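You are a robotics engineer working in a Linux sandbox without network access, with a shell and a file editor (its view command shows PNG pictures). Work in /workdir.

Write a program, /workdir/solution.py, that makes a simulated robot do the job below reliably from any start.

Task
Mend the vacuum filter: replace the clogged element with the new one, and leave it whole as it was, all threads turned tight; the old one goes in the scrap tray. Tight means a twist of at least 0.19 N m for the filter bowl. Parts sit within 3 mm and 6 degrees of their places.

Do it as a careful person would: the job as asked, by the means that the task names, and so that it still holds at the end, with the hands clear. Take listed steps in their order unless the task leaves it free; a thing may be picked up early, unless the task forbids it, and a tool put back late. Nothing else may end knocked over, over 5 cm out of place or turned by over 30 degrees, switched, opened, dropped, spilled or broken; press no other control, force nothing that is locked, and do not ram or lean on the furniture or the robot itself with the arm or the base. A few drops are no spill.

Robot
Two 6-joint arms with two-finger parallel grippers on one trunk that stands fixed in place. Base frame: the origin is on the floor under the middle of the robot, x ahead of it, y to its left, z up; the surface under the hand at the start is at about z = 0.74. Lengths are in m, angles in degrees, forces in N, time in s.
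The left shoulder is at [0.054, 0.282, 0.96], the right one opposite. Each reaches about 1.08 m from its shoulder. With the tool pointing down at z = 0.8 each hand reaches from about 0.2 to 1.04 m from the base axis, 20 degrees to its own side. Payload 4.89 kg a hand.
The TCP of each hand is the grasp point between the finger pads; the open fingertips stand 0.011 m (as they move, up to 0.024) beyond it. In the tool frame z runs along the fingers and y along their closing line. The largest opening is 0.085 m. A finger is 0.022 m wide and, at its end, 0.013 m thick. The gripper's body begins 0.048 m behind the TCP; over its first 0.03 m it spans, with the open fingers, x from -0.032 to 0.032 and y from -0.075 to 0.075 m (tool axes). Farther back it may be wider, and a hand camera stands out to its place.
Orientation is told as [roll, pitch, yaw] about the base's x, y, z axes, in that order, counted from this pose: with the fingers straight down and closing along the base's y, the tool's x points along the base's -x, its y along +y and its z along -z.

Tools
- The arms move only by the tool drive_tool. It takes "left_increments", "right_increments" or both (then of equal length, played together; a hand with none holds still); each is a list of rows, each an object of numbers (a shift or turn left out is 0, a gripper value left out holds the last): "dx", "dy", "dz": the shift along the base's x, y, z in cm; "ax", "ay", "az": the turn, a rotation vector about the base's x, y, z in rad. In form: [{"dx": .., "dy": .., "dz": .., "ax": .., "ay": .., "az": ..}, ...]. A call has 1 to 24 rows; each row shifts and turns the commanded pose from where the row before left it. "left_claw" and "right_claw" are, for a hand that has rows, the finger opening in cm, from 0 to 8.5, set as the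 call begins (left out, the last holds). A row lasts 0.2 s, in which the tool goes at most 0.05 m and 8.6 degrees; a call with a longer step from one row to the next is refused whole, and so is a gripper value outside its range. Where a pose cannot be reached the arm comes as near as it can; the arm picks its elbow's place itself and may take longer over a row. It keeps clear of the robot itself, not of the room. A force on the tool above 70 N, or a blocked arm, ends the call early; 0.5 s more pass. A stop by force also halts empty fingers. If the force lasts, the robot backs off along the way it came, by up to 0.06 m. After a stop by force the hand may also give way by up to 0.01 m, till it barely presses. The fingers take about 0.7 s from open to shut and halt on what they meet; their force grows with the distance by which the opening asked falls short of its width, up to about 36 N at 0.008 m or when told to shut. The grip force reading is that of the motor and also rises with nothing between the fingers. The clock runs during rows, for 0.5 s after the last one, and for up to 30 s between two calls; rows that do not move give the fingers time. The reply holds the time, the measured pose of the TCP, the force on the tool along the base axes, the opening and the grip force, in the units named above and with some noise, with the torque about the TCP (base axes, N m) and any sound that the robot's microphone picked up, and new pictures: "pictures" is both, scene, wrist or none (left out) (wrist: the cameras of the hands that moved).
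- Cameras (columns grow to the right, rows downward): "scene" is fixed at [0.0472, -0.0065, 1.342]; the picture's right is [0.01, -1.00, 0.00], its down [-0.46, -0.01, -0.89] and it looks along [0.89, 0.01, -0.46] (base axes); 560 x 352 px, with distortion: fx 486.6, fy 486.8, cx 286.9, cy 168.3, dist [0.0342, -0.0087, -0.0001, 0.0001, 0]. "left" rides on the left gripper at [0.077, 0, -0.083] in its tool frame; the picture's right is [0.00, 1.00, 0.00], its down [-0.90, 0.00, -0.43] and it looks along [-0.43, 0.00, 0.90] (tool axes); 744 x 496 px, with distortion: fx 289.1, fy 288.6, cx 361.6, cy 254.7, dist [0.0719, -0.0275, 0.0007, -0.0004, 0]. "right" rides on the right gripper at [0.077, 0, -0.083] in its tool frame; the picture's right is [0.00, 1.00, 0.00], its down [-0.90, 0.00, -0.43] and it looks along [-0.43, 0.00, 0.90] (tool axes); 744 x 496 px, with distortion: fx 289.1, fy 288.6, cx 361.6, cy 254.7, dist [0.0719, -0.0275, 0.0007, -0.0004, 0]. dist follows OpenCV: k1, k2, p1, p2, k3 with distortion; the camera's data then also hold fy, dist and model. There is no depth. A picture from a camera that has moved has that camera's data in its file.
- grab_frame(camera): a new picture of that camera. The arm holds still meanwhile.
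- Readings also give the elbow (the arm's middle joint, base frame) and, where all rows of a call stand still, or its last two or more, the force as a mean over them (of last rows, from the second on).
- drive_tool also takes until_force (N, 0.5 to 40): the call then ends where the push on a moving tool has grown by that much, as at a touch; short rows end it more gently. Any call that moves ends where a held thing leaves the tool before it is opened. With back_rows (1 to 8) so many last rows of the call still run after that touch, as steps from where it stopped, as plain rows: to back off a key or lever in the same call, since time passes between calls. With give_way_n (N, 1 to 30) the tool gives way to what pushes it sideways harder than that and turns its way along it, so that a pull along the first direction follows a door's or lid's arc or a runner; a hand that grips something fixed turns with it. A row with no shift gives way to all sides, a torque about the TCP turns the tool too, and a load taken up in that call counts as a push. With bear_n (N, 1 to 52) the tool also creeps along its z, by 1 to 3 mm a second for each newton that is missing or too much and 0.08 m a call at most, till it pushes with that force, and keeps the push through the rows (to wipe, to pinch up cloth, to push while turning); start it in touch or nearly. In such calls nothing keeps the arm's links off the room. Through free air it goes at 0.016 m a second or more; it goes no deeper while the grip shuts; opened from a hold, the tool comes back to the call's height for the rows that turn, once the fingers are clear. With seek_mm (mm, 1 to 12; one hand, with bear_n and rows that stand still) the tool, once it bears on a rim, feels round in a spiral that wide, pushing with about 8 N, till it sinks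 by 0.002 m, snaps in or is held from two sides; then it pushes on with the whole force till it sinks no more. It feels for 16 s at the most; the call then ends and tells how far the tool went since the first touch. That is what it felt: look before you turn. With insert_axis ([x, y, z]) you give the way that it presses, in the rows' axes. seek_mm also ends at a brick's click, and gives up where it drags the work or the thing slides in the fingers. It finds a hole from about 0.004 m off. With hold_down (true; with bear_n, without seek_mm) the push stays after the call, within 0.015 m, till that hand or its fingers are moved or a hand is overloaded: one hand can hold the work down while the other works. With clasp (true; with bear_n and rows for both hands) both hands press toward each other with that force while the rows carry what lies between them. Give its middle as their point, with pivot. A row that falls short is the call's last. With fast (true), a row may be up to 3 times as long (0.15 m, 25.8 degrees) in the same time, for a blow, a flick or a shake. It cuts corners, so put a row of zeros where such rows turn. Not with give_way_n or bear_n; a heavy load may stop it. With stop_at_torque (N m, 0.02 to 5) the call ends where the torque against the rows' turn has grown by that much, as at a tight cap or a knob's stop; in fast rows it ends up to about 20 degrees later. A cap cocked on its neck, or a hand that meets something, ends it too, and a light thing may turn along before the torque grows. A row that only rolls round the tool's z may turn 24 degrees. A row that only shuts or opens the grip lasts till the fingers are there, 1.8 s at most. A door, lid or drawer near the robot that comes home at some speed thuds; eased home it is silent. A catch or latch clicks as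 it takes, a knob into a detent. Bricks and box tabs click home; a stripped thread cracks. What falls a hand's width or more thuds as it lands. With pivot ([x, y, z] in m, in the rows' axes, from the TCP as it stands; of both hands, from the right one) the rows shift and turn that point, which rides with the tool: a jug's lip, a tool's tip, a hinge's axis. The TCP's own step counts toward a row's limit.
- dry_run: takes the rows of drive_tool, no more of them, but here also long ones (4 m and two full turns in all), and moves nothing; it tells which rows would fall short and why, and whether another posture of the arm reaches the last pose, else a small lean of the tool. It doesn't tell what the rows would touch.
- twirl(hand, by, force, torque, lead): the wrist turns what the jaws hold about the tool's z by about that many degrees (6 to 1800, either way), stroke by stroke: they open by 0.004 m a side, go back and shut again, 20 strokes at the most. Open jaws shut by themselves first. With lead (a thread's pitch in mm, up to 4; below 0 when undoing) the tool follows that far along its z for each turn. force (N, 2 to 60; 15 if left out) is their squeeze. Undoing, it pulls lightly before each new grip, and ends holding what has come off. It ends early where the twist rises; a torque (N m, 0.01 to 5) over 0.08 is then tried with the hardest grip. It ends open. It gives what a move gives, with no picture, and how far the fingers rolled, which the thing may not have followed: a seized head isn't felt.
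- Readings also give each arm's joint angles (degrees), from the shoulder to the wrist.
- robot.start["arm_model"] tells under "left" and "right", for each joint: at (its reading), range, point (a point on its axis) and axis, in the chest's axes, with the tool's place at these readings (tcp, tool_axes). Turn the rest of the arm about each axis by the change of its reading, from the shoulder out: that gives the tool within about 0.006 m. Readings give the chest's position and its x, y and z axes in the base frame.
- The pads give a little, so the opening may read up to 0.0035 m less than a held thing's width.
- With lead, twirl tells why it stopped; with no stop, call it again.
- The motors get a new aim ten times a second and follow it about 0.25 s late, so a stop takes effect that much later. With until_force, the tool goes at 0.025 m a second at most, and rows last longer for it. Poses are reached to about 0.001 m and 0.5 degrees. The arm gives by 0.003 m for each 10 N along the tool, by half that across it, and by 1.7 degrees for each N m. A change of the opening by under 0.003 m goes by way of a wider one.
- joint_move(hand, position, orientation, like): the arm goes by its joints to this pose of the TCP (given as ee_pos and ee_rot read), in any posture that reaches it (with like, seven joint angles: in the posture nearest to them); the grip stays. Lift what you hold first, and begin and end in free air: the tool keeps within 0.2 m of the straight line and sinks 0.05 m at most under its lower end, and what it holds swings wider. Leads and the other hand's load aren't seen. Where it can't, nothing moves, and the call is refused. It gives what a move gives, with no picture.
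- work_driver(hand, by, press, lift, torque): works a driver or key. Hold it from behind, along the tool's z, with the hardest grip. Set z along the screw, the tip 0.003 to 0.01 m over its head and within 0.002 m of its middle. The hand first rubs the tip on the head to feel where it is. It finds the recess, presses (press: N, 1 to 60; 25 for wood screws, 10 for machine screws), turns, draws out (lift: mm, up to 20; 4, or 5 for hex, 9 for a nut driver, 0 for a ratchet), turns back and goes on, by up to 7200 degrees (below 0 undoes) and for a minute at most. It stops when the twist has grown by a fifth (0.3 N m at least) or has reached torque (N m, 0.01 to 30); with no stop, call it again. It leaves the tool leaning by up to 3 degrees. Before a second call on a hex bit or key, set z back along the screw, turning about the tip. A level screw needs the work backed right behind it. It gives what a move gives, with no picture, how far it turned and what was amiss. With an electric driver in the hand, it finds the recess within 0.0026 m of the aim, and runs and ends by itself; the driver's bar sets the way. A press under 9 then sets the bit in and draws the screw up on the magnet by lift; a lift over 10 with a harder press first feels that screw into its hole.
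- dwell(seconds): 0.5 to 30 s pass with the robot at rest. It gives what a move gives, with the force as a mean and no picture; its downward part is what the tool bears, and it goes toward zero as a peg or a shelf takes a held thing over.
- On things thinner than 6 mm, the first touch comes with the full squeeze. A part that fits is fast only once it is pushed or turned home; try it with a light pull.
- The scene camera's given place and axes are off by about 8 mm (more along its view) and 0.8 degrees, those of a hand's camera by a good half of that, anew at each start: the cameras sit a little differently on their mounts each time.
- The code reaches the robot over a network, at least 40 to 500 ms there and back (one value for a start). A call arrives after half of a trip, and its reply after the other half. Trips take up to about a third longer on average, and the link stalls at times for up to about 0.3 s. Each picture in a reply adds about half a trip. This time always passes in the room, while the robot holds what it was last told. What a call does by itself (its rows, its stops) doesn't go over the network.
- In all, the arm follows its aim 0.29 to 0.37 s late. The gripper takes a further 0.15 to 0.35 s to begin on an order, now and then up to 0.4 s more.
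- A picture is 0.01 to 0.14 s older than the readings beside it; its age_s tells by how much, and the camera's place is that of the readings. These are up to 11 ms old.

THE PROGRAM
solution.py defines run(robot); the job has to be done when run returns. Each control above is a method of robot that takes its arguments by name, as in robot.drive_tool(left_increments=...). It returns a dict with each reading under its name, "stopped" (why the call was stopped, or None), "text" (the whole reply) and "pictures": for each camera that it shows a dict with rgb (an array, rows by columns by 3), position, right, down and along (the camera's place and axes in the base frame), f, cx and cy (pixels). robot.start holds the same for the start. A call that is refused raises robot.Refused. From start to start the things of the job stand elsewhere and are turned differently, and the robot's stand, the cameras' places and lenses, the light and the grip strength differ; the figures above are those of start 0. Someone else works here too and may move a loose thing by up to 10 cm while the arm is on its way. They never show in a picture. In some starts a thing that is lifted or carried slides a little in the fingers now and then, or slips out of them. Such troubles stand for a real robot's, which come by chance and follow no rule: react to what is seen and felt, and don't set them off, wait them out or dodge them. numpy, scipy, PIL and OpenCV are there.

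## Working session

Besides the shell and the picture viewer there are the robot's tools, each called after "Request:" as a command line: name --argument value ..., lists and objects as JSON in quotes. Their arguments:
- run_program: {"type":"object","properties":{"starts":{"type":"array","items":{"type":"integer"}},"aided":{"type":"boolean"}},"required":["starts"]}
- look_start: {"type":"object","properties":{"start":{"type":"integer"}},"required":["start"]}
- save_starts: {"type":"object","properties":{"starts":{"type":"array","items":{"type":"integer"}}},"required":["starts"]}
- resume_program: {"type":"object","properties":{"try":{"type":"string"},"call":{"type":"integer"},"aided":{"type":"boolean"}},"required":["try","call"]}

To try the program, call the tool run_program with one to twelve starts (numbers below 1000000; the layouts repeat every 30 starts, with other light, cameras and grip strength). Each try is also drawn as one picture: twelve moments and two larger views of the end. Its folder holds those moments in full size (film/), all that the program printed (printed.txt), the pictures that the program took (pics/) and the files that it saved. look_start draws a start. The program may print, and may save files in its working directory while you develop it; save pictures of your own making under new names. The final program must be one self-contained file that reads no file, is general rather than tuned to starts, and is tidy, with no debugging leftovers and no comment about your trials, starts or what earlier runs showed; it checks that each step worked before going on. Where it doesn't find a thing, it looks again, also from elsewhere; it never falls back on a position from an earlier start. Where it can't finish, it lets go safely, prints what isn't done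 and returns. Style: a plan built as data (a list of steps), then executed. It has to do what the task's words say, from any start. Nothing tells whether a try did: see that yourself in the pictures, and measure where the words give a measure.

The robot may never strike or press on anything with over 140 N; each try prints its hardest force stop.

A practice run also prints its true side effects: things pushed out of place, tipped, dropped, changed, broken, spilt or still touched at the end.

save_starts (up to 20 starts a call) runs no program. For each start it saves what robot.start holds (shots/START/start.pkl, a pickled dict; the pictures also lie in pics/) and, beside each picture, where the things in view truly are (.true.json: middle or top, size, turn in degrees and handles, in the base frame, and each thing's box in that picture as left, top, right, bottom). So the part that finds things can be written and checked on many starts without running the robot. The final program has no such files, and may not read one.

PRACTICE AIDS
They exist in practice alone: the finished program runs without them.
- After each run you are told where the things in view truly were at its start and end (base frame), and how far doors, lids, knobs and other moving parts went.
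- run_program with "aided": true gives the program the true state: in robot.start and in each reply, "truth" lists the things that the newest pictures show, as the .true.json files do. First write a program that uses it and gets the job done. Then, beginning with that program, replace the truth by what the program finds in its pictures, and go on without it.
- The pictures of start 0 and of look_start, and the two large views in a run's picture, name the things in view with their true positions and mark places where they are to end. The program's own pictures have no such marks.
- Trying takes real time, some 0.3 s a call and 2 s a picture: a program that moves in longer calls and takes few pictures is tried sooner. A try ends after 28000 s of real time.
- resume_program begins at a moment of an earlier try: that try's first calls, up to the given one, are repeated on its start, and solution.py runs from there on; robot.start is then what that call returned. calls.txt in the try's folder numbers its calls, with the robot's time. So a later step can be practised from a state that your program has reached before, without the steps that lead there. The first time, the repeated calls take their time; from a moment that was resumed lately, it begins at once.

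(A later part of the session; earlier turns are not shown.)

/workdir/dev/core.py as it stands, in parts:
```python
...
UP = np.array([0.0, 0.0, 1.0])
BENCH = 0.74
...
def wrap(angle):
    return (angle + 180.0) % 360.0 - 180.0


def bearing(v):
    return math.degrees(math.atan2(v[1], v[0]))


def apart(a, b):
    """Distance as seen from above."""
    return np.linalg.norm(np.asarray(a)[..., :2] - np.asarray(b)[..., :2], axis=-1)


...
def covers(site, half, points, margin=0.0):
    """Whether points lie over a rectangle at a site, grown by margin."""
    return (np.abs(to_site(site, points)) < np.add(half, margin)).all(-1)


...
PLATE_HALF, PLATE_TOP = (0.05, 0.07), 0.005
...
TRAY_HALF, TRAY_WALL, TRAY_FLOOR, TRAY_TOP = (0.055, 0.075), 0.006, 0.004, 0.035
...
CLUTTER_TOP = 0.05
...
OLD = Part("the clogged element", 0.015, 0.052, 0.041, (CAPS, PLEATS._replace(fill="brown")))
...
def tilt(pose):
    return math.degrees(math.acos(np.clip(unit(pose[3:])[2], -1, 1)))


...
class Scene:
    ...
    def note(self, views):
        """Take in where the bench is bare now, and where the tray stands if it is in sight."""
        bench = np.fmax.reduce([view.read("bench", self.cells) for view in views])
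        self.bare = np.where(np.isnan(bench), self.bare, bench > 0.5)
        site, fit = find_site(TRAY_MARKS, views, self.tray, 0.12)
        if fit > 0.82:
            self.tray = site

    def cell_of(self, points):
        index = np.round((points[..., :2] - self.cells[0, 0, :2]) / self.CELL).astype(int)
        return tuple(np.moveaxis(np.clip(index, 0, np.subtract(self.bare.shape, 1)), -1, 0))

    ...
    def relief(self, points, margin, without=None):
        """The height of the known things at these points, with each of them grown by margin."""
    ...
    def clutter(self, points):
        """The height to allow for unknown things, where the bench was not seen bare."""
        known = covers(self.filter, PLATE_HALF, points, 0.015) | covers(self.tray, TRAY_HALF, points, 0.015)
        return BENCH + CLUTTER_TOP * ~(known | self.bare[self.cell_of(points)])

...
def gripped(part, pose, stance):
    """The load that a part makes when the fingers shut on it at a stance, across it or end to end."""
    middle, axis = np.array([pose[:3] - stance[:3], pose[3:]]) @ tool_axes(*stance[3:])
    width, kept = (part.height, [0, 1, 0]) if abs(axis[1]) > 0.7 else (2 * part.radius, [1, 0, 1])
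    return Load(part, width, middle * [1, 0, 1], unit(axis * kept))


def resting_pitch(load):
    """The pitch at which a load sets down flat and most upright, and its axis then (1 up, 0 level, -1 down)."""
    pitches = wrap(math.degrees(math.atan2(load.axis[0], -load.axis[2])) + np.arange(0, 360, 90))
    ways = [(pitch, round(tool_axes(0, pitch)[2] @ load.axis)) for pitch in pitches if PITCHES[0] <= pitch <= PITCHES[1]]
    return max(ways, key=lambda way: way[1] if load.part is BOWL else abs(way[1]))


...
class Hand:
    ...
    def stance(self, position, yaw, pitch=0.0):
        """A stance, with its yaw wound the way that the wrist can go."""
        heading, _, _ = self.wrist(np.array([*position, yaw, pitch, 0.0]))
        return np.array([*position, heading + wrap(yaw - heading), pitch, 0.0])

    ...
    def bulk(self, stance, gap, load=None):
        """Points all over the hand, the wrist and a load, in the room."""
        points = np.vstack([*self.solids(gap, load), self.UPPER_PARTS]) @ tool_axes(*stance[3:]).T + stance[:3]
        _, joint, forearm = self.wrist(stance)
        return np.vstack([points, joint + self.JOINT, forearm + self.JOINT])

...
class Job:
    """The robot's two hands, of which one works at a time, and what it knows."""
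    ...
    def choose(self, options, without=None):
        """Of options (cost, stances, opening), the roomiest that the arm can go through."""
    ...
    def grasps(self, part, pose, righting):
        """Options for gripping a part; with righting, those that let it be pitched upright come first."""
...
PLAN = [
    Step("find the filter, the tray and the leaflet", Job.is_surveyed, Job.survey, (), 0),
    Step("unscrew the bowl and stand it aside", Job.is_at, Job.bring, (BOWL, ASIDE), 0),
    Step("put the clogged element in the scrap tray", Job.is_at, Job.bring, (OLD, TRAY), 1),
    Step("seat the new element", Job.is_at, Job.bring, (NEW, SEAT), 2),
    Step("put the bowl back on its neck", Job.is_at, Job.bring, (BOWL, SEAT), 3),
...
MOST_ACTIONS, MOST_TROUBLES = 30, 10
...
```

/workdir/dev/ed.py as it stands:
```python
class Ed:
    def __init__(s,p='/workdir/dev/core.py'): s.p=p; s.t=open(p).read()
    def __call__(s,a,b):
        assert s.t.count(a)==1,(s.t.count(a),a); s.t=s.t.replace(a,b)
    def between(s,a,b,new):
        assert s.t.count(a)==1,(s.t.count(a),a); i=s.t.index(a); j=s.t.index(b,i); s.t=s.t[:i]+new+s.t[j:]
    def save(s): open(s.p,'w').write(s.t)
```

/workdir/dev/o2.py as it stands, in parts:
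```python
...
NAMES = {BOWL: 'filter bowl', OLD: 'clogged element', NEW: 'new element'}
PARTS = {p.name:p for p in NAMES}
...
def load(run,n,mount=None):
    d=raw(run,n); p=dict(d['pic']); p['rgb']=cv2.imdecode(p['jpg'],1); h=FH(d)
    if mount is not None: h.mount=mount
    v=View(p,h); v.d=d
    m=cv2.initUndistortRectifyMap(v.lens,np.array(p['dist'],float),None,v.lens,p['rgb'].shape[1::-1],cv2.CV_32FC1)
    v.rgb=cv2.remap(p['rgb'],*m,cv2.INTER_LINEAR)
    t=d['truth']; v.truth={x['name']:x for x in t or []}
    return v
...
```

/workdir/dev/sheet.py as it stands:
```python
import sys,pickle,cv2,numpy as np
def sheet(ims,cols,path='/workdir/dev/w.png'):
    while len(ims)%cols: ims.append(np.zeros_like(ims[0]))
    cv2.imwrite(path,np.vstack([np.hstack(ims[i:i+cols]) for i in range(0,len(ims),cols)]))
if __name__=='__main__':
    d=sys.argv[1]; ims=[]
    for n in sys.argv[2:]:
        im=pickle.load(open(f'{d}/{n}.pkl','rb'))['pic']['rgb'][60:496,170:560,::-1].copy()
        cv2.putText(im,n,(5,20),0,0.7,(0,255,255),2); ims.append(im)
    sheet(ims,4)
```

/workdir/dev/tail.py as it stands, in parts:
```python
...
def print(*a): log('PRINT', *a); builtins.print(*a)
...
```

Request:
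run_program --starts '[6,7,12,15,18,19,0,3,35,36,42,37]' --aided true

```text
start 6: the program ran to its end; ended at 509 s after 258 calls; force stops 0; side effects: none; picture: runs/019_start6/film.png
truly, at the start (base frame, m): new element middle [0.397, 0.014, 0.766], turned -93.0 degrees; filter bowl middle [0.435, -0.1, 0.817], turned -90.0 degrees; clogged element middle [0.435, -0.1, 0.808], turned -90.0 degrees; scrap top [0.415, 0.135, 0.744], turned -90.0 degrees; white sensor block middle [0.665, -0.42, 0.749], turned 12.0 degrees; filter leaflet middle [0.681, -0.014, 0.873], turned -101.0 degrees; wet pulp pot middle [0.465, -0.44, 0.756], turned -103.0 degrees; scrap tray middle [0.415, 0.135, 0.757], turned -90.0 degrees; paint brush middle [0.855, -0.52, 0.748], turned -110.0 degrees
truly, at the end (base frame, m): new element middle [0.435, -0.1, 0.808], turned -48.0 degrees; filter bowl middle [0.435, -0.1, 0.817], turned -165.0 degrees; clogged element middle [0.414, 0.139, 0.77], turned -90.0 degrees; scrap top [0.415, 0.135, 0.744], turned -90.0 degrees; wet pulp pot middle [0.465, -0.44, 0.756], turned -103.0 degrees; white sensor block middle [0.665, -0.42, 0.749], turned 12.0 degrees
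Trouble while trying to unscrew the bowl and stand it aside: the bowl slipped out of the fingers.
Done: the new element is in, the old one in the tray, the bowl tight at 0.32 N m.

start 7: the program ran to its end; ended at 542 s after 294 calls; force stops 0; side effects: none; picture: runs/019_start7/film.png
truly, at the start (base frame, m): new element middle [0.439, -0.216, 0.766], turned -74.0 degrees; filter bowl middle [0.435, 0.0, 0.817], turned -90.0 degrees; clogged element middle [0.435, 0.0, 0.808], turned -90.0 degrees; scrap top [0.415, 0.235, 0.744], turned -90.0 degrees; white sensor block middle [0.665, -0.32, 0.749], turned 12.0 degrees; scrap tray middle [0.415, 0.235, 0.757], turned -90.0 degrees; filter leaflet middle [0.639, 0.008, 0.873], turned -88.0 degrees; wet pulp pot middle [0.465, -0.34, 0.756], turned -103.0 degrees; paint brush middle [0.855, -0.42, 0.748], turned -110.0 degrees
truly, at the end (base frame, m): new element middle [0.435, 0.0, 0.808], turned -37.0 degrees; filter bowl middle [0.435, 0.0, 0.817], turned 6.0 degrees; clogged element middle [0.417, 0.235, 0.77], turned -81.0 degrees; scrap top [0.415, 0.235, 0.744], turned -90.0 degrees; wet pulp pot middle [0.465, -0.34, 0.756], turned -103.0 degrees; scrap tray middle [0.415, 0.235, 0.757], turned -90.0 degrees; white sensor block middle [0.665, -0.32, 0.749], turned 12.0 degrees
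Trouble while trying to seat the new element: the new element slipped out of the fingers.
Done: the new element is in, the old one in the tray, the bowl tight at 0.31 N m.

start 12: the program ran to its end; ended at 758 s after 473 calls; force stops 0; side effects: none; picture: runs/019_start12/film.png
truly, at the start (base frame, m): new element middle [0.418, -0.319, 0.766], turned 177.0 degrees; filter bowl middle [0.385, -0.05, 0.817], turned -90.0 degrees; clogged element middle [0.385, -0.05, 0.808], turned -90.0 degrees; scrap top [0.365, 0.185, 0.744], turned -90.0 degrees; white sensor block middle [0.615, -0.37, 0.749], turned 12.0 degrees; filter leaflet middle [0.574, 0.014, 0.873], turned -95.0 degrees; wet pulp pot middle [0.415, -0.39, 0.756], turned -103.0 degrees; paint brush middle [0.805, -0.47, 0.748], turned -110.0 degrees; scrap tray middle [0.365, 0.185, 0.757], turned -90.0 degrees
truly, at the end (base frame, m): new element middle [0.451, -0.367, 0.755], turned -131.0 degrees; filter bowl middle [0.381, -0.221, 0.775], turned -65.0 degrees; clogged element middle [0.363, 0.174, 0.77], turned -90.0 degrees; scrap top [0.365, 0.185, 0.744], turned -90.0 degrees; wet pulp pot middle [0.425, -0.392, 0.756], turned -105.0 degrees; white sensor block middle [0.615, -0.37, 0.749], turned 12.0 degrees; scrap tray middle [0.365, 0.185, 0.757], turned -90.0 degrees
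Trouble while trying to unscrew the bowl and stand it aside: the bowl slipped out of the fingers.
Trouble while trying to seat the new element: a finger met something on the way down to the new element.
Trouble while trying to seat the new element: a finger met something on the way down to the new element.
Trouble while trying to seat the new element: a finger met something on the way down to the new element.
Trouble while trying to seat the new element: a finger met something on the way down to the new element.
Trouble while trying to seat the new element: the fingers closed to 0.035 m, which is not on the new element.
Trouble while trying to seat the new element: the fingers closed to 0.035 m, which is not on the new element.
Trouble while trying to seat the new element: a finger met something on the way down to the new element.
Trouble while trying to seat the new element: a finger met something on the way down to the new element.
Trouble while trying to seat the new element: the fingers closed to 0.037 m, which is not on the new element.
Not done, or not confirmed: unscrew the bowl and stand it aside; put the clogged element in the scrap tray; seat the new element; put the bowl back on its neck; screw the bowl tight; see that the clogged element is still in the tray; take the hands away.

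start 15: the program ran to its end; ended at 559 s after 295 calls; force stops 0; side effects: none; picture: runs/019_start15/film.png
truly, at the start (base frame, m): new element middle [0.524, -0.162, 0.766], turned -156.0 degrees; filter bowl middle [0.435, -0.05, 0.817], turned -90.0 degrees; clogged element middle [0.435, -0.05, 0.808], turned -90.0 degrees; scrap top [0.415, 0.185, 0.744], turned -90.0 degrees; scrap tray middle [0.415, 0.185, 0.757], turned -90.0 degrees; white sensor block middle [0.665, -0.37, 0.749], turned 12.0 degrees; filter leaflet middle [0.709, -0.039, 0.873], turned -89.0 degrees; wet pulp pot middle [0.465, -0.39, 0.756], turned -103.0 degrees
truly, at the end (base frame, m): new element middle [0.435, -0.05, 0.808], turned -135.0 degrees; filter bowl middle [0.435, -0.05, 0.817], turned 108.0 degrees; clogged element middle [0.415, 0.189, 0.77], turned -90.0 degrees; scrap top [0.415, 0.185, 0.744], turned -90.0 degrees; wet pulp pot middle [0.465, -0.39, 0.756], turned -103.0 degrees; white sensor block middle [0.665, -0.37, 0.749], turned 12.0 degrees; scrap tray middle [0.415, 0.185, 0.757], turned -90.0 degrees
Trouble while trying to unscrew the bowl and stand it aside: the bowl slipped out of the fingers.
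Done: the new element is in, the old one in the tray, the bowl tight at 0.31 N m.

start 18: the program ran to its end; ended at 527 s after 255 calls; force stops 0; side effects: none; picture: runs/019_start18/film.png
truly, at the start (base frame, m): new element middle [0.514, -0.029, 0.766], turned -130.0 degrees; filter bowl middle [0.435, 0.0, 0.817], turned -90.0 degrees; clogged element middle [0.435, 0.0, 0.808], turned -90.0 degrees; scrap top [0.415, 0.235, 0.744], turned -90.0 degrees; filter leaflet middle [0.691, -0.014, 0.873], turned -96.0 degrees; scrap tray middle [0.415, 0.235, 0.757], turned -90.0 degrees; white sensor block middle [0.665, -0.32, 0.749], turned 12.0 degrees; wet pulp pot middle [0.465, -0.34, 0.756], turned -103.0 degrees
truly, at the end (base frame, m): new element middle [0.435, 0.0, 0.808], turned -131.0 degrees; filter bowl middle [0.435, 0.0, 0.817], turned 4.0 degrees; clogged element middle [0.415, 0.238, 0.77], turned -89.0 degrees; scrap top [0.415, 0.235, 0.744], turned -90.0 degrees; wet pulp pot middle [0.465, -0.34, 0.756], turned -103.0 degrees; scrap tray middle [0.415, 0.235, 0.757], turned -90.0 degrees; white sensor block middle [0.665, -0.32, 0.749], turned 12.0 degrees
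Trouble while trying to unscrew the bowl and stand it aside: the bowl slipped out of the fingers.
Done: the new element is in, the old one in the tray, the bowl tight at 0.32 N m.

start 19: the program ran to its end; ended at 507 s after 262 calls; force stops 0; side effects: none; picture: runs/019_start19/film.png
truly, at the start (base frame, m): new element middle [0.384, -0.258, 0.766], turned -16.0 degrees; filter bowl middle [0.385, 0.0, 0.817], turned -90.0 degrees; clogged element middle [0.385, 0.0, 0.808], turned -90.0 degrees; filter leaflet middle [0.592, 0.117, 0.873], turned -93.0 degrees; wet pulp pot middle [0.415, -0.34, 0.756], turned -103.0 degrees; white sensor block middle [0.615, -0.32, 0.749], turned 12.0 degrees; scrap tray middle [0.365, 0.235, 0.757], turned -90.0 degrees
truly, at the end (base frame, m): new element middle [0.385, 0.0, 0.808], turned -15.0 degrees; filter bowl middle [0.385, 0.0, 0.817], turned 5.0 degrees; clogged element middle [0.37, 0.199, 0.759], turned 180.0 degrees; wet pulp pot middle [0.415, -0.34, 0.756], turned -103.0 degrees; scrap tray middle [0.365, 0.235, 0.757], turned -90.0 degrees; white sensor block middle [0.615, -0.32, 0.749], turned 12.0 degrees
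Trouble while trying to put the clogged element in the scrap tray: the clogged element slipped out of the fingers.
Done: the new element is in, the old one in the tray, the bowl tight at 0.33 N m.

start 0: the program ran to its end; ended at 706 s after 357 calls; force stops 0; side effects: none; picture: runs/019_start0/film.png
truly, at the start (base frame, m): new element middle [0.878, -0.087, 0.766], turned 84.0 degrees; filter bowl middle [0.767, -0.06, 0.817], turned -135.0 degrees; clogged element middle [0.767, -0.06, 0.808], turned -135.0 degrees; scrap top [0.919, 0.12, 0.744], turned -135.0 degrees; wet pulp pot middle [0.548, -0.322, 0.756], turned -148.0 degrees; white sensor block middle [0.703, -0.449, 0.749], turned -33.0 degrees
truly, at the end (base frame, m): 
Trouble while trying to seat the new element: the new element slipped out of the fingers.
Trouble while trying to seat the new element: the new element slipped out of the fingers.
Done: the new element is in, the old one in the tray, the bowl tight at 0.33 N m.

start 3: the program ran to its end; ended at 594 s after 319 calls; force stops 0; side effects: none; picture: runs/019_start3/film.png
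truly, at the start (base frame, m): new element middle [0.638, -0.107, 0.766], turned 88.0 degrees; filter bowl middle [0.767, -0.06, 0.817], turned -135.0 degrees; clogged element middle [0.767, -0.06, 0.808], turned -135.0 degrees; scrap top [0.919, 0.12, 0.744], turned -135.0 degrees; wet pulp pot middle [0.548, -0.322, 0.756], turned -148.0 degrees
truly, at the end (base frame, m): new element middle [0.767, -0.061, 0.808], turned 89.0 degrees; filter bowl middle [0.767, -0.06, 0.817], turned -39.0 degrees; clogged element middle [0.903, 0.133, 0.77], turned -135.0 degrees; scrap top [0.92, 0.12, 0.744], turned -135.0 degrees; wet pulp pot middle [0.548, -0.322, 0.756], turned -148.0 degrees; white sensor block middle [0.703, -0.449, 0.749], turned -33.0 degrees
Trouble while trying to seat the new element: the new element slipped out of the fingers.
Done: the new element is in, the old one in the tray, the bowl tight at 0.33 N m.

start 35: the program ran to its end; ended at 513 s after 290 calls; force stops 0; side effects: none; picture: runs/019_start35/film.png
truly, at the start (base frame, m): new element middle [0.512, -0.146, 0.766], turned 146.0 degrees; filter bowl middle [0.385, -0.1, 0.817], turned -90.0 degrees; clogged element middle [0.385, -0.1, 0.808], turned -90.0 degrees; white sensor block middle [0.615, -0.42, 0.749], turned 12.0 degrees; filter leaflet middle [0.701, -0.101, 0.873], turned -97.0 degrees; scrap tray middle [0.365, 0.135, 0.757], turned -90.0 degrees; wet pulp pot middle [0.415, -0.44, 0.756], turned -103.0 degrees; paint brush middle [0.805, -0.52, 0.748], turned -110.0 degrees
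truly, at the end (base frame, m): new element middle [0.385, -0.1, 0.808], turned 140.0 degrees; filter bowl middle [0.385, -0.1, 0.817], turned -174.0 degrees; clogged element middle [0.364, 0.139, 0.77], turned -90.0 degrees; scrap top [0.365, 0.135, 0.744], turned -90.0 degrees; wet pulp pot middle [0.415, -0.44, 0.756], turned -103.0 degrees; white sensor block middle [0.615, -0.42, 0.749], turned 12.0 degrees
Trouble while trying to seat the new element: the new element slipped out of the fingers.
Done: the new element is in, the old one in the tray, the bowl tight at 0.33 N m.

start 36: the program ran to its end; ended at 495 s after 291 calls; force stops 0; side effects: none; picture: runs/019_start36/film.png
truly, at the start (base frame, m): new element middle [0.397, 0.014, 0.766], turned -93.0 degrees; filter bowl middle [0.435, -0.1, 0.817], turned -90.0 degrees; clogged element middle [0.435, -0.1, 0.808], turned -90.0 degrees; scrap top [0.415, 0.135, 0.744], turned -90.0 degrees; wet pulp pot middle [0.465, -0.44, 0.756], turned -103.0 degrees; scrap tray middle [0.415, 0.135, 0.757], turned -90.0 degrees; filter leaflet middle [0.681, -0.014, 0.873], turned -101.0 degrees; white sensor block middle [0.665, -0.42, 0.749], turned 12.0 degrees
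truly, at the end (base frame, m): new element middle [0.435, -0.1, 0.808], turned -97.0 degrees; filter bowl middle [0.435, -0.1, 0.817], turned -83.0 degrees; clogged element middle [0.415, 0.139, 0.77], turned -90.0 degrees; scrap top [0.415, 0.135, 0.744], turned -90.0 degrees; wet pulp pot middle [0.465, -0.44, 0.756], turned -103.0 degrees; white sensor block middle [0.665, -0.42, 0.749], turned 12.0 degrees
Trouble while trying to unscrew the bowl and stand it aside: the bowl slipped out of the fingers.
Trouble while trying to seat the new element: the fingers closed to 0.000 m, which is not on the new element.
Done: the new element is in, the old one in the tray, the bowl tight at 0.32 N m.

start 42: the program ran to its end; ended at 481 s after 253 calls; force stops 0; side effects: none; picture: runs/019_start42/film.png
truly, at the start (base frame, m): new element middle [0.418, -0.319, 0.766], turned 177.0 degrees; filter bowl middle [0.385, -0.05, 0.817], turned -90.0 degrees; clogged element middle [0.385, -0.05, 0.808], turned -90.0 degrees; scrap top [0.365, 0.185, 0.744], turned -90.0 degrees; filter leaflet middle [0.574, 0.014, 0.873], turned -95.0 degrees; white sensor block middle [0.615, -0.37, 0.749], turned 12.0 degrees; paint brush middle [0.805, -0.47, 0.748], turned -110.0 degrees; wet pulp pot middle [0.415, -0.39, 0.756], turned -103.0 degrees; scrap tray middle [0.365, 0.185, 0.757], turned -90.0 degrees
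truly, at the end (base frame, m): new element middle [0.385, -0.05, 0.808], turned 177.0 degrees; filter bowl middle [0.385, -0.05, 0.817], turned -162.0 degrees; clogged element middle [0.372, 0.138, 0.77], turned -68.0 degrees; scrap top [0.365, 0.185, 0.744], turned -90.0 degrees; wet pulp pot middle [0.415, -0.39, 0.756], turned -103.0 degrees; white sensor block middle [0.615, -0.37, 0.749], turned 12.0 degrees; scrap tray middle [0.365, 0.185, 0.757], turned -90.0 degrees
Trouble while trying to put the clogged element in the scrap tray: the clogged element slipped out of the fingers.
Done: the new element is in, the old one in the tray, the bowl tight at 0.31 N m.

start 37: the program ran to its end; ended at 589 s after 319 calls; force stops 0; side effects: none; picture: runs/019_start37/film.png
truly, at the start (base frame, m): new element middle [0.439, -0.216, 0.766], turned -74.0 degrees; filter bowl middle [0.435, 0.0, 0.817], turned -90.0 degrees; clogged element middle [0.435, 0.0, 0.808], turned -90.0 degrees; scrap top [0.415, 0.235, 0.744], turned -90.0 degrees; white sensor block middle [0.665, -0.32, 0.749], turned 12.0 degrees; filter leaflet middle [0.639, 0.009, 0.873], turned -88.0 degrees; paint brush middle [0.855, -0.42, 0.748], turned -110.0 degrees; wet pulp pot middle [0.465, -0.34, 0.756], turned -103.0 degrees; scrap tray middle [0.415, 0.235, 0.757], turned -90.0 degrees
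truly, at the end (base frame, m): new element middle [0.435, 0.0, 0.808], turned -89.0 degrees; filter bowl middle [0.435, 0.0, 0.817], turned -79.0 degrees; clogged element middle [0.413, 0.236, 0.77], turned -90.0 degrees; scrap top [0.415, 0.235, 0.744], turned -90.0 degrees; wet pulp pot middle [0.465, -0.34, 0.756], turned -103.0 degrees; scrap tray middle [0.415, 0.235, 0.757], turned -90.0 degrees; white sensor block middle [0.665, -0.32, 0.749], turned 12.0 degrees
Trouble while trying to put the bowl back on its neck: the bowl slipped out of the fingers.
Done: the new element is in, the old one in the tray, the bowl tight at 0.31 N m.
```

```bash
cd /workdir; f(){ grep -vE "find_site|has_colour|likely_poses [012]\." runs/$1/log.txt | cut -c1-240; }; f 019_start12 | grep -E "INJECT|PRINT|new element'|pick the new" ; f 019_start12 | grep -A18 -m2 ">> pick the new"
```

```text
   * likely_poses 36.9s ('the new element', 74880, [([0.42, -0.319, 0.766], 0, 0.81), ([0.423, -0.331, 0.755], 90, 0.45), ([0.42, -0.319, 0.755], 90, 0.41), ([0.765, -0.525, 0.755], 90, 0.39), ([0.696, 0.572, 0.755], 90, 0.36), ([0.714, 0.5
INJECTED SLIP the bowl row 2 of 16 [0.3828, -0.0994, 0.9066]
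PRINT Trouble while trying to unscrew the bowl and stand it aside: the bowl slipped out of the fingers.
   * measure 3.8s ('the new element', [0.4083, -0.338, 0.755], [-0.63, 0.77, 0.0], 'tilt', 90, 'fit', -0.01, 'TRUE', ([0.438, -0.376, 0.755], 'tilt', 90, 'yaw', -141.0))
   * likely_poses 3.1s ('the new element', 40677, [([0.335, 0.267, 0.755], 90, 0.31), ([0.335, 0.266, 0.755], 90, 0.31), ([0.607, -0.372, 0.755], 90, 0.2), ([0.624, -0.368, 0.755], 90, 0.16), ([0.357, -0.108, 0.76], 90, 0.15), ([0.37, 0.226
   * measure 1.3s ('the new element', [0.3355, 0.252, 0.759], [1.0, 0.03, 0.0], 'tilt', 90, 'fit', 0.0, 'TRUE', ([0.438, -0.376, 0.755], 'tilt', 90, 'yaw', -141.0))
   * measure 1.8s ('the new element', [0.3766, -0.0653, 0.797], [-0.03, 1.0, 0.0], 'tilt', 90, 'fit', -0.03, 'TRUE', ([0.438, -0.376, 0.755], 'tilt', 90, 'yaw', -141.0))
   * likely_poses 3.4s ('the new element', 81978, [([0.761, -0.537, 0.755], 90, 0.47), ([0.441, -0.374, 0.755], 90, 0.44), ([0.762, -0.536, 0.755], 90, 0.39), ([0.78, -0.543, 0.755], 90, 0.37), ([0.792, -0.512, 0.755], 90, 0.37), ([0.781, -
   * measure 1.8s ('the new element', [0.7643, -0.5399, 0.755], [0.33, 0.94, 0.0], 'tilt', 90, 'fit', 0.24, 'TRUE', ([0.438, -0.376, 0.755], 'tilt', 90, 'yaw', -141.0))
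   * measure 1.1s ('the new element', [0.4387, -0.3751, 0.755], [-0.64, 0.77, 0.0], 'tilt', 90, 'fit', 0.41, 'TRUE', ([0.438, -0.376, 0.755], 'tilt', 90, 'yaw', -141.0))
   * is_at 64.7s ('the new element', 'seat', False)
>> pick the new element
PRINT Trouble while trying to seat the new element: a finger met something on the way down to the new element.
   * measure 1.0s ('the new element', [0.4389, -0.3746, 0.755], [-0.63, 0.78, 0.0], 'tilt', 90, 'fit', 0.42, 'TRUE', ([0.438, -0.376, 0.755], 'tilt', 90, 'yaw', -141.0))
   * is_at 7.6s ('the new element', 'seat', False)
>> pick the new element
PRINT Trouble while trying to seat the new element: a finger met something on the way down to the new element.
   * measure 1.1s ('the new element', [0.4383, -0.3758, 0.755], [-0.68, 0.74, 0.0], 'tilt', 90, 'fit', 0.38, 'TRUE', ([0.438, -0.376, 0.755], 'tilt', 90, 'yaw', -141.0))
   * likely_poses 3.3s ('the new element', 77441, [([0.44, -0.376, 0.755], 90, 0.43), ([0.79, -0.512, 0.755], 90, 0.41), ([0.794, -0.502, 0.755], 90, 0.39), ([0.379, -0.087, 0.76], 90, 0.32), ([0.761, -0.537, 0.755], 90, 0.3), ([0.78, -0.54
   * measure 1.0s ('the new element', [0.4391, -0.3746, 0.755], [-0.62, 0.78, 0.0], 'tilt', 90, 'fit', 0.43, 'TRUE', ([0.438, -0.376, 0.755], 'tilt', 90, 'yaw', -141.0))
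   * is_at 24.6s ('the new element', 'seat', False)
>> pick the new element
PRINT Trouble while trying to seat the new element: a finger met something on the way down to the new element.
   * measure 2.1s ('the new element', [0.438, -0.3765, 0.755], [-0.63, 0.77, 0.0], 'tilt', 90, 'fit', 0.47, 'TRUE', ([0.437, -0.376, 0.755], 'tilt', 90, 'yaw', -142.0))
   * is_at 9.0s ('the new element', 'seat', False)
>> pick the new element
PRINT Trouble while trying to seat the new element: a finger met something on the way down to the new element.
   * measure 1.4s ('the new element', [0.4376, -0.3765, 0.755], [-0.64, 0.77, 0.0], 'tilt', 90, 'fit', 0.45, 'TRUE', ([0.437, -0.376, 0.754], 'tilt', 90, 'yaw', -142.0))
   * is_at 7.9s ('the new element', 'seat', False)
>> pick the new element
PRINT Trouble while trying to seat the new element: the fingers closed to 0.035 m, which is not on the new element.
   * measure 1.3s ('the new element', [0.4433, -0.3734, 0.755], [-0.66, 0.75, 0.0], 'tilt', 90, 'fit', 0.44, 'TRUE', ([0.441, -0.373, 0.755], 'tilt', 90, 'yaw', -140.0))
   * is_at 7.8s ('the new element', 'seat', False)
>> pick the new element
PRINT Trouble while trying to seat the new element: the fingers closed to 0.035 m, which is not on the new element.
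   * measure 1.1s ('the new element', [0.4474, -0.369, 0.755], [-0.71, 0.7, 0.0], 'tilt', 90, 'fit', 0.44, 'TRUE', ([0.447, -0.369, 0.754], 'tilt', 90, 'yaw', -135.0))
   * is_at 7.2s ('the new element', 'seat', False)
>> pick the new element
PRINT Trouble while trying to seat the new element: a finger met something on the way down to the new element.
   * measure 1.0s ('the new element', [0.4488, -0.3692, 0.755], [-0.71, 0.71, 0.0], 'tilt', 90, 'fit', 0.49, 'TRUE', ([0.447, -0.369, 0.754], 'tilt', 90, 'yaw', -135.0))
   * is_at 7.0s ('the new element', 'seat', False)
>> pick the new element
PRINT Trouble while trying to seat the new element: a finger met something on the way down to the new element.
   * measure 1.2s ('the new element', [0.4476, -0.3687, 0.755], [-0.72, 0.69, 0.0], 'tilt', 90, 'fit', 0.47, 'TRUE', ([0.447, -0.369, 0.754], 'tilt', 90, 'yaw', -135.0))
   * is_at 7.1s ('the new element', 'seat', False)
>> pick the new element
PRINT Trouble while trying to seat the new element: the fingers closed to 0.037 m, which is not on the new element.
PRINT Not done, or not confirmed: unscrew the bowl and stand it aside; put the clogged element in the scrap tray; seat the new element; put the bowl back on its neck; screw the bowl tight; see that the clogged element is still in the tray; 
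>> pick the new element
   * choose 0.4s (120, [0.453, -0.392, 0.771, 129.727, -24.0], 0.052, 'awk', np.float64(0.86))
  191 r t=342.1 n=24 {'right_claw': 5.2} p=[0.4541, -0.3932, 0.8601] r=[-0.1, -24.1, 129.4] F=[-0.3, 0.4, -0.7] M=[0.01, 0.01, -0.01] gap=0.0525
  192 VIEW v039
  193 r t=343.3 n=1 {'until_force': 5} p=[0.4535, -0.3931, 0.8547] r=[-0.1, -24.1, 129.3] F=[-0.1, 0.6, -0.4] M=[0.03, -0.02, -0.01] gap=0.0525
  194 r t=344.3 n=1 {'until_force': 5} p=[0.4525, -0.3928, 0.8467] r=[-0.1, -24.1, 129.9] F=[-0.2, 0.2, 0.0] M=[0.02, -0.03, -0.02] gap=0.0525
  195 r t=345.2 n=1 {'until_force': 5} p=[0.4541, -0.3939, 0.8399] r=[-0.1, -24.1, 129.8] F=[0.2, 0.5, -0.2] M=[-0.01, -0.01, -0.01] gap=0.0525
  196 r t=346.2 n=1 {'until_force': 5} p=[0.4532, -0.3919, 0.8341] r=[-0.1, -24.1, 129.8] F=[-0.1, -0.2, -0.1] M=[-0.01, 0.02, -0.03] gap=0.0525
  197 r t=347.1 n=1 {'until_force': 5} p=[0.4522, -0.3919, 0.8273] r=[-0.1, -24.1, 129.8] F=[-1.1, -0.1, 0.1] M=[0.03, -0.02, 0.02] gap=0.0525
  198 r t=348.1 n=1 {'until_force': 5} p=[0.4526, -0.3926, 0.8184] r=[-0.1, -24.1, 129.8] F=[-0.5, -0.2, -0.9] M=[0.02, -0.01, -0.02] gap=0.0525
  199 r t=349.0 n=1 {'until_force': 5} p=[0.4536, -0.3938, 0.8132] r=[-0.1, -24.1, 129.8] F=[0.0, -0.1, -0.1] M=[0.01, -0.02, 0.01] gap=0.0525
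  200 r t=350.0 n=1 {'until_force': 5} p=[0.4516, -0.3932, 0.8058] r=[-0.1, -24.1, 129.8] F=[-0.3, -0.2, 0.1] M=[0.0, 0.01, -0.02] gap=0.0525
  201 r t=350.9 n=1 {'until_force': 5} p=[0.4532, -0.3935, 0.7981] r=[-0.1, -24.1, 129.8] F=[0.8, -0.4, -1.0] M=[0.04, 0.0, 0.01] gap=0.0525
  202 r t=352.1 n=1 {'until_force': 5} p=[0.4524, -0.3933, 0.7947] r=[0.0, -24.1, 129.8] F=[0.2, -0.7, 1.2] M=[-0.03, 0.04, 0.02] gap=0.0525
      TEXT ['stopped in row 1 (right hand): TOUCH']
PRINT Trouble while trying to seat the new element: a finger met something on the way down to the new element.
>> make_safe
  203 r t=353.5 n=1 {'right_claw': 7.1499999999999995} p=[0.4524, -0.3933, 0.7948] r=[0.0, -24.1, 129.8] F=[-0.5, -0.1, -0.2] M=[0.02, -0.01, 0.05] gap=0.0712
  204 r t=354.6 n=2  p=[0.4532, -0.3915, 0.8593] r=[0.3, -23.6, 129.6] F=[-0.8, -0.4, -0.4] M=[-0.02, 0.03, 0.01] gap=0.0712
--
>> pick the new element
   * choose 0.6s (120, [0.424, -0.358, 0.771, -42.973, -24.0], 0.052, 'awk', np.float64(0.8))
  221 r t=385.4 n=6 {'right_claw': 5.2} p=[0.4265, -0.3576, 0.8574] r=[0.2, -23.9, -43.2] F=[0.0, 0.6, 0.5] M=[-0.03, -0.01, 0.02] gap=0.0523
  222 VIEW v046
  223 r t=386.7 n=1 {'until_force': 5} p=[0.4243, -0.3582, 0.8523] r=[0.2, -23.9, -43.2] F=[-0.6, 0.5, 0.4] M=[0.01, 0.02, 0.0] gap=0.0523
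  224 r t=387.6 n=1 {'until_force': 5} p=[0.4232, -0.3589, 0.8449] r=[0.2, -23.9, -43.2] F=[0.0, -0.2, -0.1] M=[-0.03, 0.05, 0.01] gap=0.0523
  225 r t=388.5 n=1 {'until_force': 5} p=[0.4243, -0.3592, 0.838] r=[0.2, -23.9, -43.2] F=[0.4, 0.4, -0.6] M=[0.02, 0.03, 0.0] gap=0.0523
  226 r t=389.5 n=1 {'until_force': 5} p=[0.4234, -0.358, 0.8328] r=[0.2, -23.9, -43.2] F=[-0.5, -1.0, -0.5] M=[0.03, 0.03, 0.0] gap=0.0523
  227 r t=390.4 n=1 {'until_force': 5} p=[0.4254, -0.3591, 0.8248] r=[0.2, -23.9, -43.2] F=[-0.1, 0.1, 0.5] M=[0.01, -0.02, -0.01] gap=0.0523
  228 r t=391.3 n=1 {'until_force': 5} p=[0.4256, -0.3589, 0.8179] r=[0.2, -23.9, -43.2] F=[-0.1, -0.8, -0.2] M=[-0.02, 0.0, 0.01] gap=0.0523
  229 r t=392.3 n=1 {'until_force': 5} p=[0.4241, -0.3572, 0.8122] r=[0.2, -23.9, -43.2] F=[0.1, 0.9, -1.1] M=[0.0, 0.0, 0.01] gap=0.0523
  230 r t=393.2 n=1 {'until_force': 5} p=[0.4251, -0.3576, 0.8054] r=[0.2, -23.9, -43.2] F=[0.2, 0.2, -1.0] M=[-0.01, -0.02, -0.01] gap=0.0523
  231 r t=394.2 n=1 {'until_force': 5} p=[0.4253, -0.3573, 0.7997] r=[0.2, -23.9, -43.2] F=[0.7, 0.2, 0.1] M=[-0.01, -0.03, -0.04] gap=0.0523
  232 r t=395.3 n=1 {'until_force': 5} p=[0.4245, -0.3574, 0.7946] r=[0.1, -23.9, -43.2] F=[-1.1, 0.0, 0.9] M=[-0.04, 0.02, 0.02] gap=0.0523
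      TEXT ['stopped in row 1 (right hand): TOUCH']
PRINT Trouble while trying to seat the new element: a finger met something on the way down to the new element.
>> make_safe
  233 r t=396.6 n=1 {'right_claw': 7.13} p=[0.4245, -0.3574, 0.7946] r=[0.2, -23.9, -43.2] F=[0.8, 0.8, -0.2] M=[0.03, -0.01, -0.01] gap=0.071
  234 r t=397.6 n=2  p=[0.4214, -0.3573, 0.8604] r=[0.2, -23.9, -43.2] F=[-0.6, -0.1, -0.2] M=[-0.02, -0.02, 0.02] gap=0.071
```

View /workdir/runs/019_start12/film.png

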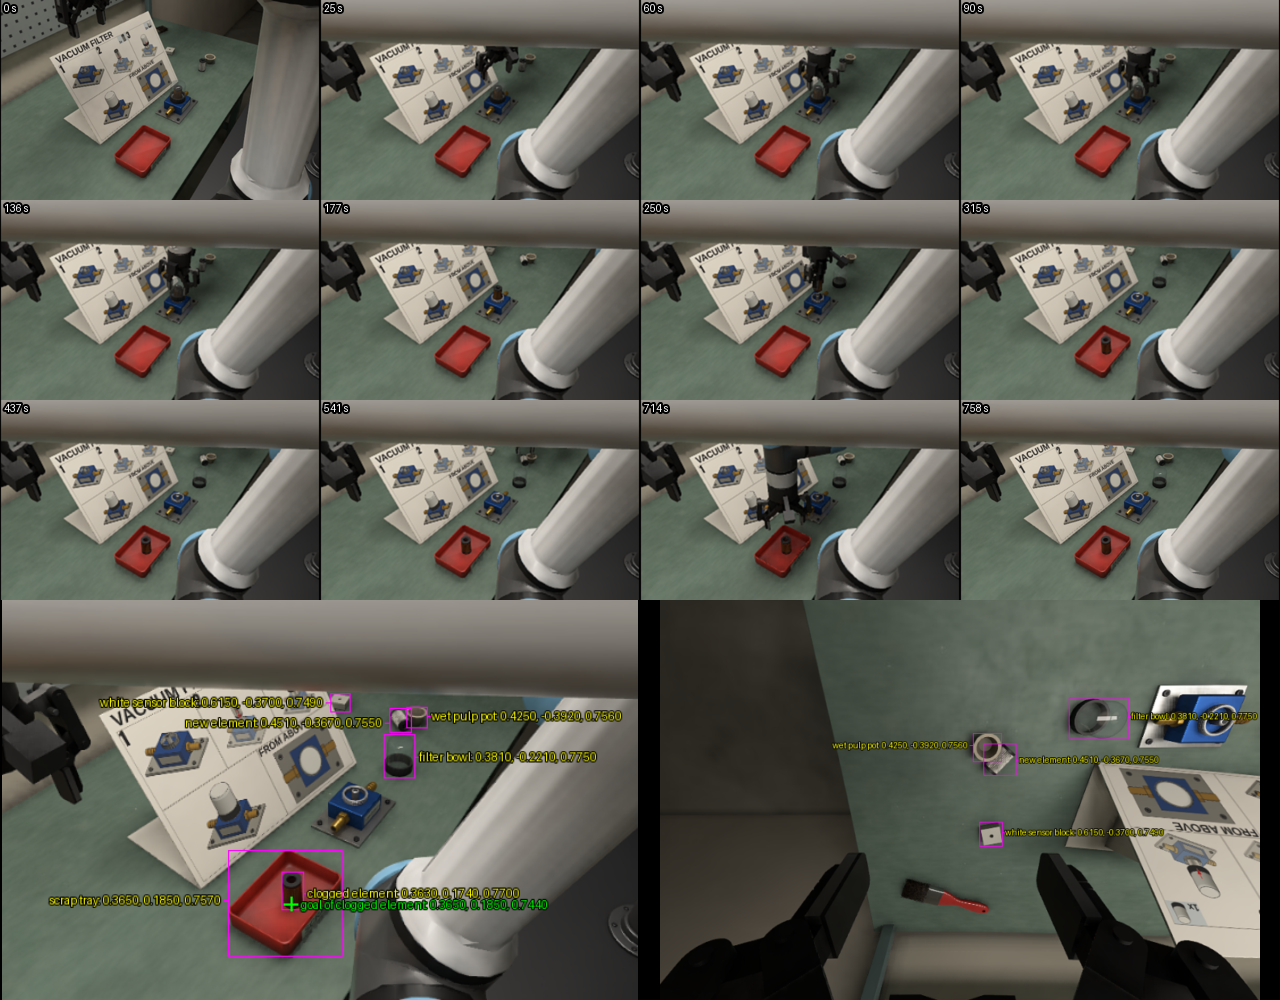

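```bash
cd /workdir; dev/py - <<'EOF'
from ed import Ed
e=Ed()
e('''def resting(part, spots, axis=UP):
    """The poses of a part that rests on spots (x, y, z) with its axis as given."""
    rise = abs(axis[2]) * part.height / 2 + math.hypot(axis[0], axis[1]) * part.radius
    return np.concatenate(np.broadcast_arrays(np.asarray(spots) + rise * UP, axis), -1)
''','''def half_span(part, share):
    """How far a part reaches from its middle in a direction that has this share along its axis."""
    return abs(share) * part.height / 2 + math.sqrt(max(0.0, 1 - share ** 2)) * part.radius


def resting(part, spots, axis=UP):
    """The poses of a part that rests on spots (x, y, z) with its axis as given."""
    return np.concatenate(np.broadcast_arrays(np.asarray(spots) + half_span(part, axis[2]) * UP, axis), -1)


def over_part(part, pose, points, margin):
    """Whether points lie over a part, grown by margin."""
    lean = math.hypot(pose[3], pose[4])
    if lean < 0.1:
        return apart(points, pose) < part.radius + margin
    return covers([*pose[:2], bearing(pose[3:])], (half_span(part, lean), part.radius), points, margin)
''')
e('''        for part, pose in self.poses.items():
            if part is not without:
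                for middle in pose[:3] + np.outer([-0.5, 0, 0.5], part.height * pose[3:]):
                    top = middle[2] - BENCH + part.radius * math.hypot(pose[3], pose[4])
                    tops.append(top * (apart(points, middle) < part.radius + margin))
''','''        tops += [(pose[2] - BENCH + half_span(part, pose[5])) * over_part(part, pose, points, margin)
                 for part, pose in self.poses.items() if part is not without]
''')
e('''        known = covers(self.filter, PLATE_HALF, points, 0.015) | covers(self.tray, TRAY_HALF, points, 0.015)
        return BENCH + CLUTTER_TOP * ~(known | self.bare[self.cell_of(points)])
''','''        return BENCH + CLUTTER_TOP * ~(self.bare[self.cell_of(points)] | (self.relief(points, 0.012) > BENCH))
''')
e('''                for middle in pose[:3] + np.outer([-0.25, 0.25], other.height * pose[3:]):
                    spots = spots[apart(spots, middle) > other.radius + 0.005]
''','''                spots = spots[~over_part(other, pose, spots, 0.005)]
''')
e('''        touching, close, unknown = np.maximum(tops - points[:, 2], 0.0).max(1)
        return 1000 * touching + 60 * close + 20 * unknown + 30 * max(0.0, 0.015 - spare)
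''','''        touching, close, unknown = np.maximum(tops - points[:, 2], 0.0)
        return 1000 * touching.max() + 60 * close.max() + 10 * unknown.sum() + 30 * max(0.0, 0.015 - spare)
''')
e('''        scene.bare |= (apart(scene.cells, pose) < load.part.radius + 0.02) & (apart(pose, scene.filter) > 0.05)
''','''        if apart(pose, scene.filter) > 0.05:
            scene.bare |= over_part(load.part, pose, scene.cells, 0.012)
''')
e('''            cost += 3 * sum(apart(stance, past) < 0.02 and abs(stance[3] - past[3]) < 25 for past in self.past_grasps)
''','''            cost += 7 * sum(apart(pose, where) < 0.02 and abs(wrap(2 * (yaw - way))) < 50 for where, way in self.misses)
''')
e('self.last_place, self.past_grasps = {}, []','self.last_place, self.misses = {}, []')
e('''        self.past_grasps.append(stance)
''','''        self.misses.append((pose, stance[3]))
''')
e('self.past_grasps.pop()','self.misses.pop()')
e('if fit > 0.4 and (part','if fit > 0.36 and (part')
e.between('MOST_ACTIONS, MOST_TROUBLES = 30, 10','def quietly','MOST_ACTIONS, MOST_TROUBLES = 36, 12\n\n\n')
e('''    while number < len(PLAN) and actions < MOST_ACTIONS and mishaps < MOST_TROUBLES:''','''    while number < len(PLAN) and actions < MOST_ACTIONS:''')
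e('''            number, mishaps = number - step.setback, mishaps + 1
''','''            mishaps += 1
            if mishaps == MOST_TROUBLES:
                break
            number -= step.setback
''')
e('"Not done, or not confirmed: "','"Not done: "')
e.save()
EOF
cat > dev/hg.py <<'EOF'
"""grasp harness on the drop set"""
from o2 import *
import multiprocessing as mp, time
cv2.setNumThreads(1)
S=pickle.load(open('/workdir/dev/set.pkl','rb'))
class R:
    class Refused(Exception): pass
    start={f'{s}_{k}':v for s in('left','right') for k,v in dict(ee_pos=[.5,0,1],ee_rot=[0,0,0],finger_gap=.085).items()}
    def dry_run(s,**k): return dict(text='')
def one(i):
    it=S[i]; part=PARTS[it['part']]; j=Job(R()); sc=j.scene; sc.filter,sc.tray,sc.leaflet=it['sites']
    wide=[load(it['run'],n) for n in it['wide']]; close=[load(it['run'],n) for n in it['close']]
    j.hand=j.hands[close[0].hand.side=='left']
    sc.note(wide); sc.note(close); pose=np.array(it['pose']); sc.poses[part]=pose
    for o,n in NAMES.items():
        t=it['all'].get(n)
        if o is not part and t and t['tilt']<5: sc.poses[o]=np.r_[t['centre'],0,0,1]
    try: (_,st),op=j.choose(j.grasps(part,pose,part is not OLD),part)
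    except Trouble as t: return f'{i} {t}'
    pts=j.hand.bulk(st,op); tops=[sc.relief(pts,0.002,part),sc.relief(pts,0.012,part),sc.clutter(pts)]; a,b,c=np.maximum(tops-pts[:,2],0)
    L=gripped(part,pose,st)
    return f"{i:2} {part.name[4:7]} tilt {tilt(pose):3.0f} z {pose[2]:.3f} pitch {st[4]:3.0f} open {op:.3f} {'END' if L.width==part.height else '   '} up {resting_pitch(L)[1]} touch {a.max()*1000:.0f} close {b.max()*1000:.0f} unk {10*c.sum():.1f} {'tray' if covers(sc.tray,TRAY_HALF,pose) else 'by tray' if covers(sc.tray,TRAY_HALF,pose,.05) else 'by filter' if apart(pose,sc.filter)<.11 else ''}"
if __name__=='__main__':
    with mp.Pool(2) as P:
        for r in P.imap(one,[int(a) for a in sys.argv[1:]] or range(len(S))): print(r,flush=True)
EOF
time dev/py dev/hg.py
```

```text
 0 bow tilt   0 z 0.775 pitch   0 open 0.079     up 1 touch 0 close 0 unk 0.0 
 1 clo tilt  90 z 0.755 pitch   0 open 0.052     up 0 touch 0 close 0 unk 0.0 by tray
 2 new tilt  90 z 0.755 pitch -24 open 0.052     up 1 touch 0 close 0 unk 0.0 by filter
 3 bow tilt   0 z 0.775 pitch   0 open 0.079     up 1 touch 0 close 0 unk 0.0 
 4 clo tilt   0 z 0.770 pitch   0 open 0.052     up 1 touch 0 close 12 unk 0.0 tray
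 5 new tilt   0 z 0.766 pitch   0 open 0.052     up 1 touch 0 close 0 unk 0.0 
 6 bow tilt  92 z 0.768 pitch -24 open 0.079     up 1 touch 0 close 16 unk 0.0 
 7 clo tilt   0 z 0.770 pitch   0 open 0.052     up 1 touch 0 close 12 unk 0.0 tray
 8 new tilt   0 z 0.766 pitch   0 open 0.052     up 1 touch 0 close 0 unk 0.0 by filter
 9 bow tilt   0 z 0.775 pitch   0 open 0.079     up 1 touch 0 close 0 unk 0.0 
10 clo tilt  90 z 0.759 pitch   0 open 0.052     up 0 touch 24 close 24 unk 0.0 tray
11 new tilt   0 z 0.808 pitch   0 open 0.052     up 1 touch 0 close 0 unk 0.0 by filter
12 bow tilt   0 z 0.775 pitch   0 open 0.079     up 1 touch 0 close 0 unk 0.0 
13 clo tilt   0 z 0.766 pitch   0 open 0.052     up 1 touch 0 close 0 unk 0.0 by tray
14 bow tilt  92 z 0.768 pitch -24 open 0.079     up 1 touch 0 close 0 unk 0.0 
15 clo tilt   0 z 0.766 pitch   0 open 0.052     up 1 touch 0 close 0 unk 0.0 by tray
16 new tilt  90 z 0.755 pitch -24 open 0.052     up -1 touch 0 close 0 unk 0.0 by filter
17 bow tilt  92 z 0.768 pitch -24 open 0.079     up 1 touch 0 close 0 unk 0.0 
18 clo tilt  90 z 0.755 pitch -24 open 0.052     up -1 touch 0 close 39 unk 0.0 by filter
19 new tilt 100 z 0.759 pitch   0 open 0.041     up 0 touch 0 close 28 unk 7.0 by filter
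20 bow tilt  92 z 0.768 pitch   0 open 0.068     up 0 touch 0 close 19 unk 0.0 
21 clo tilt   0 z 0.766 pitch   0 open 0.052     up 1 touch 0 close 0 unk 0.0 by filter
22 new tilt   0 z 0.766 pitch   0 open 0.052     up 1 touch 0 close 0 unk 0.0 
23 bow tilt 180 z 0.775 pitch -24 open 0.079     up 0 touch 0 close 0 unk 0.0 
24 clo tilt   0 z 0.770 pitch   0 open 0.052     up 1 touch 0 close 0 unk 0.0 tray
25 new tilt   0 z 0.808 pitch   0 open 0.052     up 1 touch 0 close 0 unk 0.0 by filter
26 bow tilt  92 z 0.768 pitch -24 open 0.079     up 1 touch 0 close 0 unk 0.0 
27 clo tilt  90 z 0.759 pitch   0 open 0.041     up 0 touch 0 close 0 unk 0.0 tray
28 new tilt   0 z 0.772 pitch   0 open 0.052     up 1 touch 0 close 9 unk 0.0 by filter
29 bow tilt   0 z 0.826 pitch   0 open 0.079     up 1 touch 0 close 0 unk 0.0 by filter
30 new tilt   0 z 0.887 pitch   0 open 0.052     up 1 touch 0 close 0 unk 0.0 by filter
31 bow tilt   0 z 0.775 pitch   0 open 0.079     up 1 touch 0 close 0 unk 0.0 
32 clo tilt   0 z 0.770 pitch   0 open 0.052     up 1 touch 0 close 0 unk 0.0 tray
33 new tilt 180 z 0.766 pitch   0 open 0.052     up -1 touch 0 close 0 unk 0.0 
34 bow tilt  92 z 0.768 pitch   0 open 0.085 END up 0 touch 0 close 0 unk 0.0 
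35 clo tilt  90 z 0.755 pitch   0 open 0.052     up 0 touch 0 close 19 unk 0.0 by tray
36 new tilt   0 z 0.766 pitch   0 open 0.052     up 1 touch 0 close 0 unk 0.0 
37 bow tilt  92 z 0.768 pitch -24 open 0.079     up 1 touch 0 close 33 unk 0.0 
38 clo tilt   0 z 0.770 pitch   0 open 0.052     up 1 touch 0 close 0 unk 0.0 tray
39 new tilt   0 z 0.766 pitch   0 open 0.052     up 1 touch 0 close 0 unk 0.0 
40 bow tilt  92 z 0.768 pitch -24 open 0.079     up 1 touch 0 close 0 unk 0.0 
41 clo tilt   0 z 0.766 pitch   0 open 0.052     up 1 touch 0 close 0 unk 0.0 by filter
42 new tilt   0 z 0.766 pitch   0 open 0.052     up 1 touch 0 close 0 unk 0.0 
43 bow tilt  92 z 0.768 pitch -24 open 0.079     up 1 touch 2 close 28 unk 0.0 
44 clo tilt  50 z 0.813 pitch   0 open 0.052     up 1 touch 0 close 0 unk 0.0 by filter
45 new tilt  90 z 0.755 pitch -24 open 0.052     up -1 touch 0 close 0 unk 0.0 
46 bow tilt  92 z 0.768 pitch   0 open 0.079     up 0 touch 0 close 0 unk 0.0 
47 clo tilt  97 z 0.758 pitch   0 open 0.052     up 0 touch 0 close 0 unk 0.0 by filter
48 new tilt  90 z 0.755 pitch -24 open 0.052     up 1 touch 0 close 0 unk 0.0 
49 bow tilt   0 z 0.775 pitch   0 open 0.079     up 1 touch 0 close 0 unk 0.0 
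50 clo tilt   0 z 0.770 pitch   0 open 0.052     up 1 touch 0 close 12 unk 0.0 tray
51 new tilt   0 z 0.766 pitch   0 open 0.052     up 1 touch 0 close 0 unk 0.0 
52 bow tilt   0 z 0.775 pitch   0 open 0.079     up 1 touch 0 close 0 unk 0.0 
53 clo tilt  90 z 0.755 pitch   0 open 0.041     up 0 touch 0 close 0 unk 0.8 
54 new tilt  90 z 0.755 pitch -24 open 0.052     up 1 touch 0 close 8 unk 0.0 by filter
55 bow tilt  92 z 0.768 pitch   0 open 0.079     up 0 touch 0 close 0 unk 0.0 
56 clo tilt   0 z 0.770 pitch   0 open 0.052     up 1 touch 0 close 12 unk 0.0 tray
57 new tilt  90 z 0.755 pitch -24 open 0.052     up -1 touch 0 close 0 unk 0.0 
58 bow tilt   0 z 0.826 pitch   0 open 0.079     up 1 touch 0 close 0 unk 0.0 by filter
59 new tilt   0 z 0.766 pitch  12 open 0.052     up 1 touch 0 close 0 unk 0.0 by filter
60 bow tilt   0 z 0.775 pitch   0 open 0.079     up 1 touch 0 close 0 unk 0.0 
61 clo tilt  90 z 0.755 pitch   0 open 0.052     up 0 touch 0 close 0 unk 0.0 by tray
62 new tilt   0 z 0.766 pitch   0 open 0.052     up 1 touch 0 close 0 unk 0.0 
63 bow tilt   0 z 0.775 pitch   0 open 0.079     up 1 touch 0 close 0 unk 0.0 
64 clo tilt   0 z 0.770 pitch   0 open 0.052     up 1 touch 0 close 0 unk 0.0 tray
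65 new tilt   0 z 0.766 pitch   0 open 0.052     up 1 touch 0 close 0 unk 0.0 
66 bow tilt  97 z 0.770 pitch   0 open 0.079     up 0 touch 0 close 2 unk 0.0 by filter
67 clo tilt   0 z 0.770 pitch  24 open 0.041     up 1 touch 0 close 15 unk 0.0 tray
68 new tilt  90 z 0.755 pitch -24 open 0.052     up -1 touch 0 close 0 unk 0.0 
real	0m28.909s
user	0m54.001s
sys	0m1.374s
```

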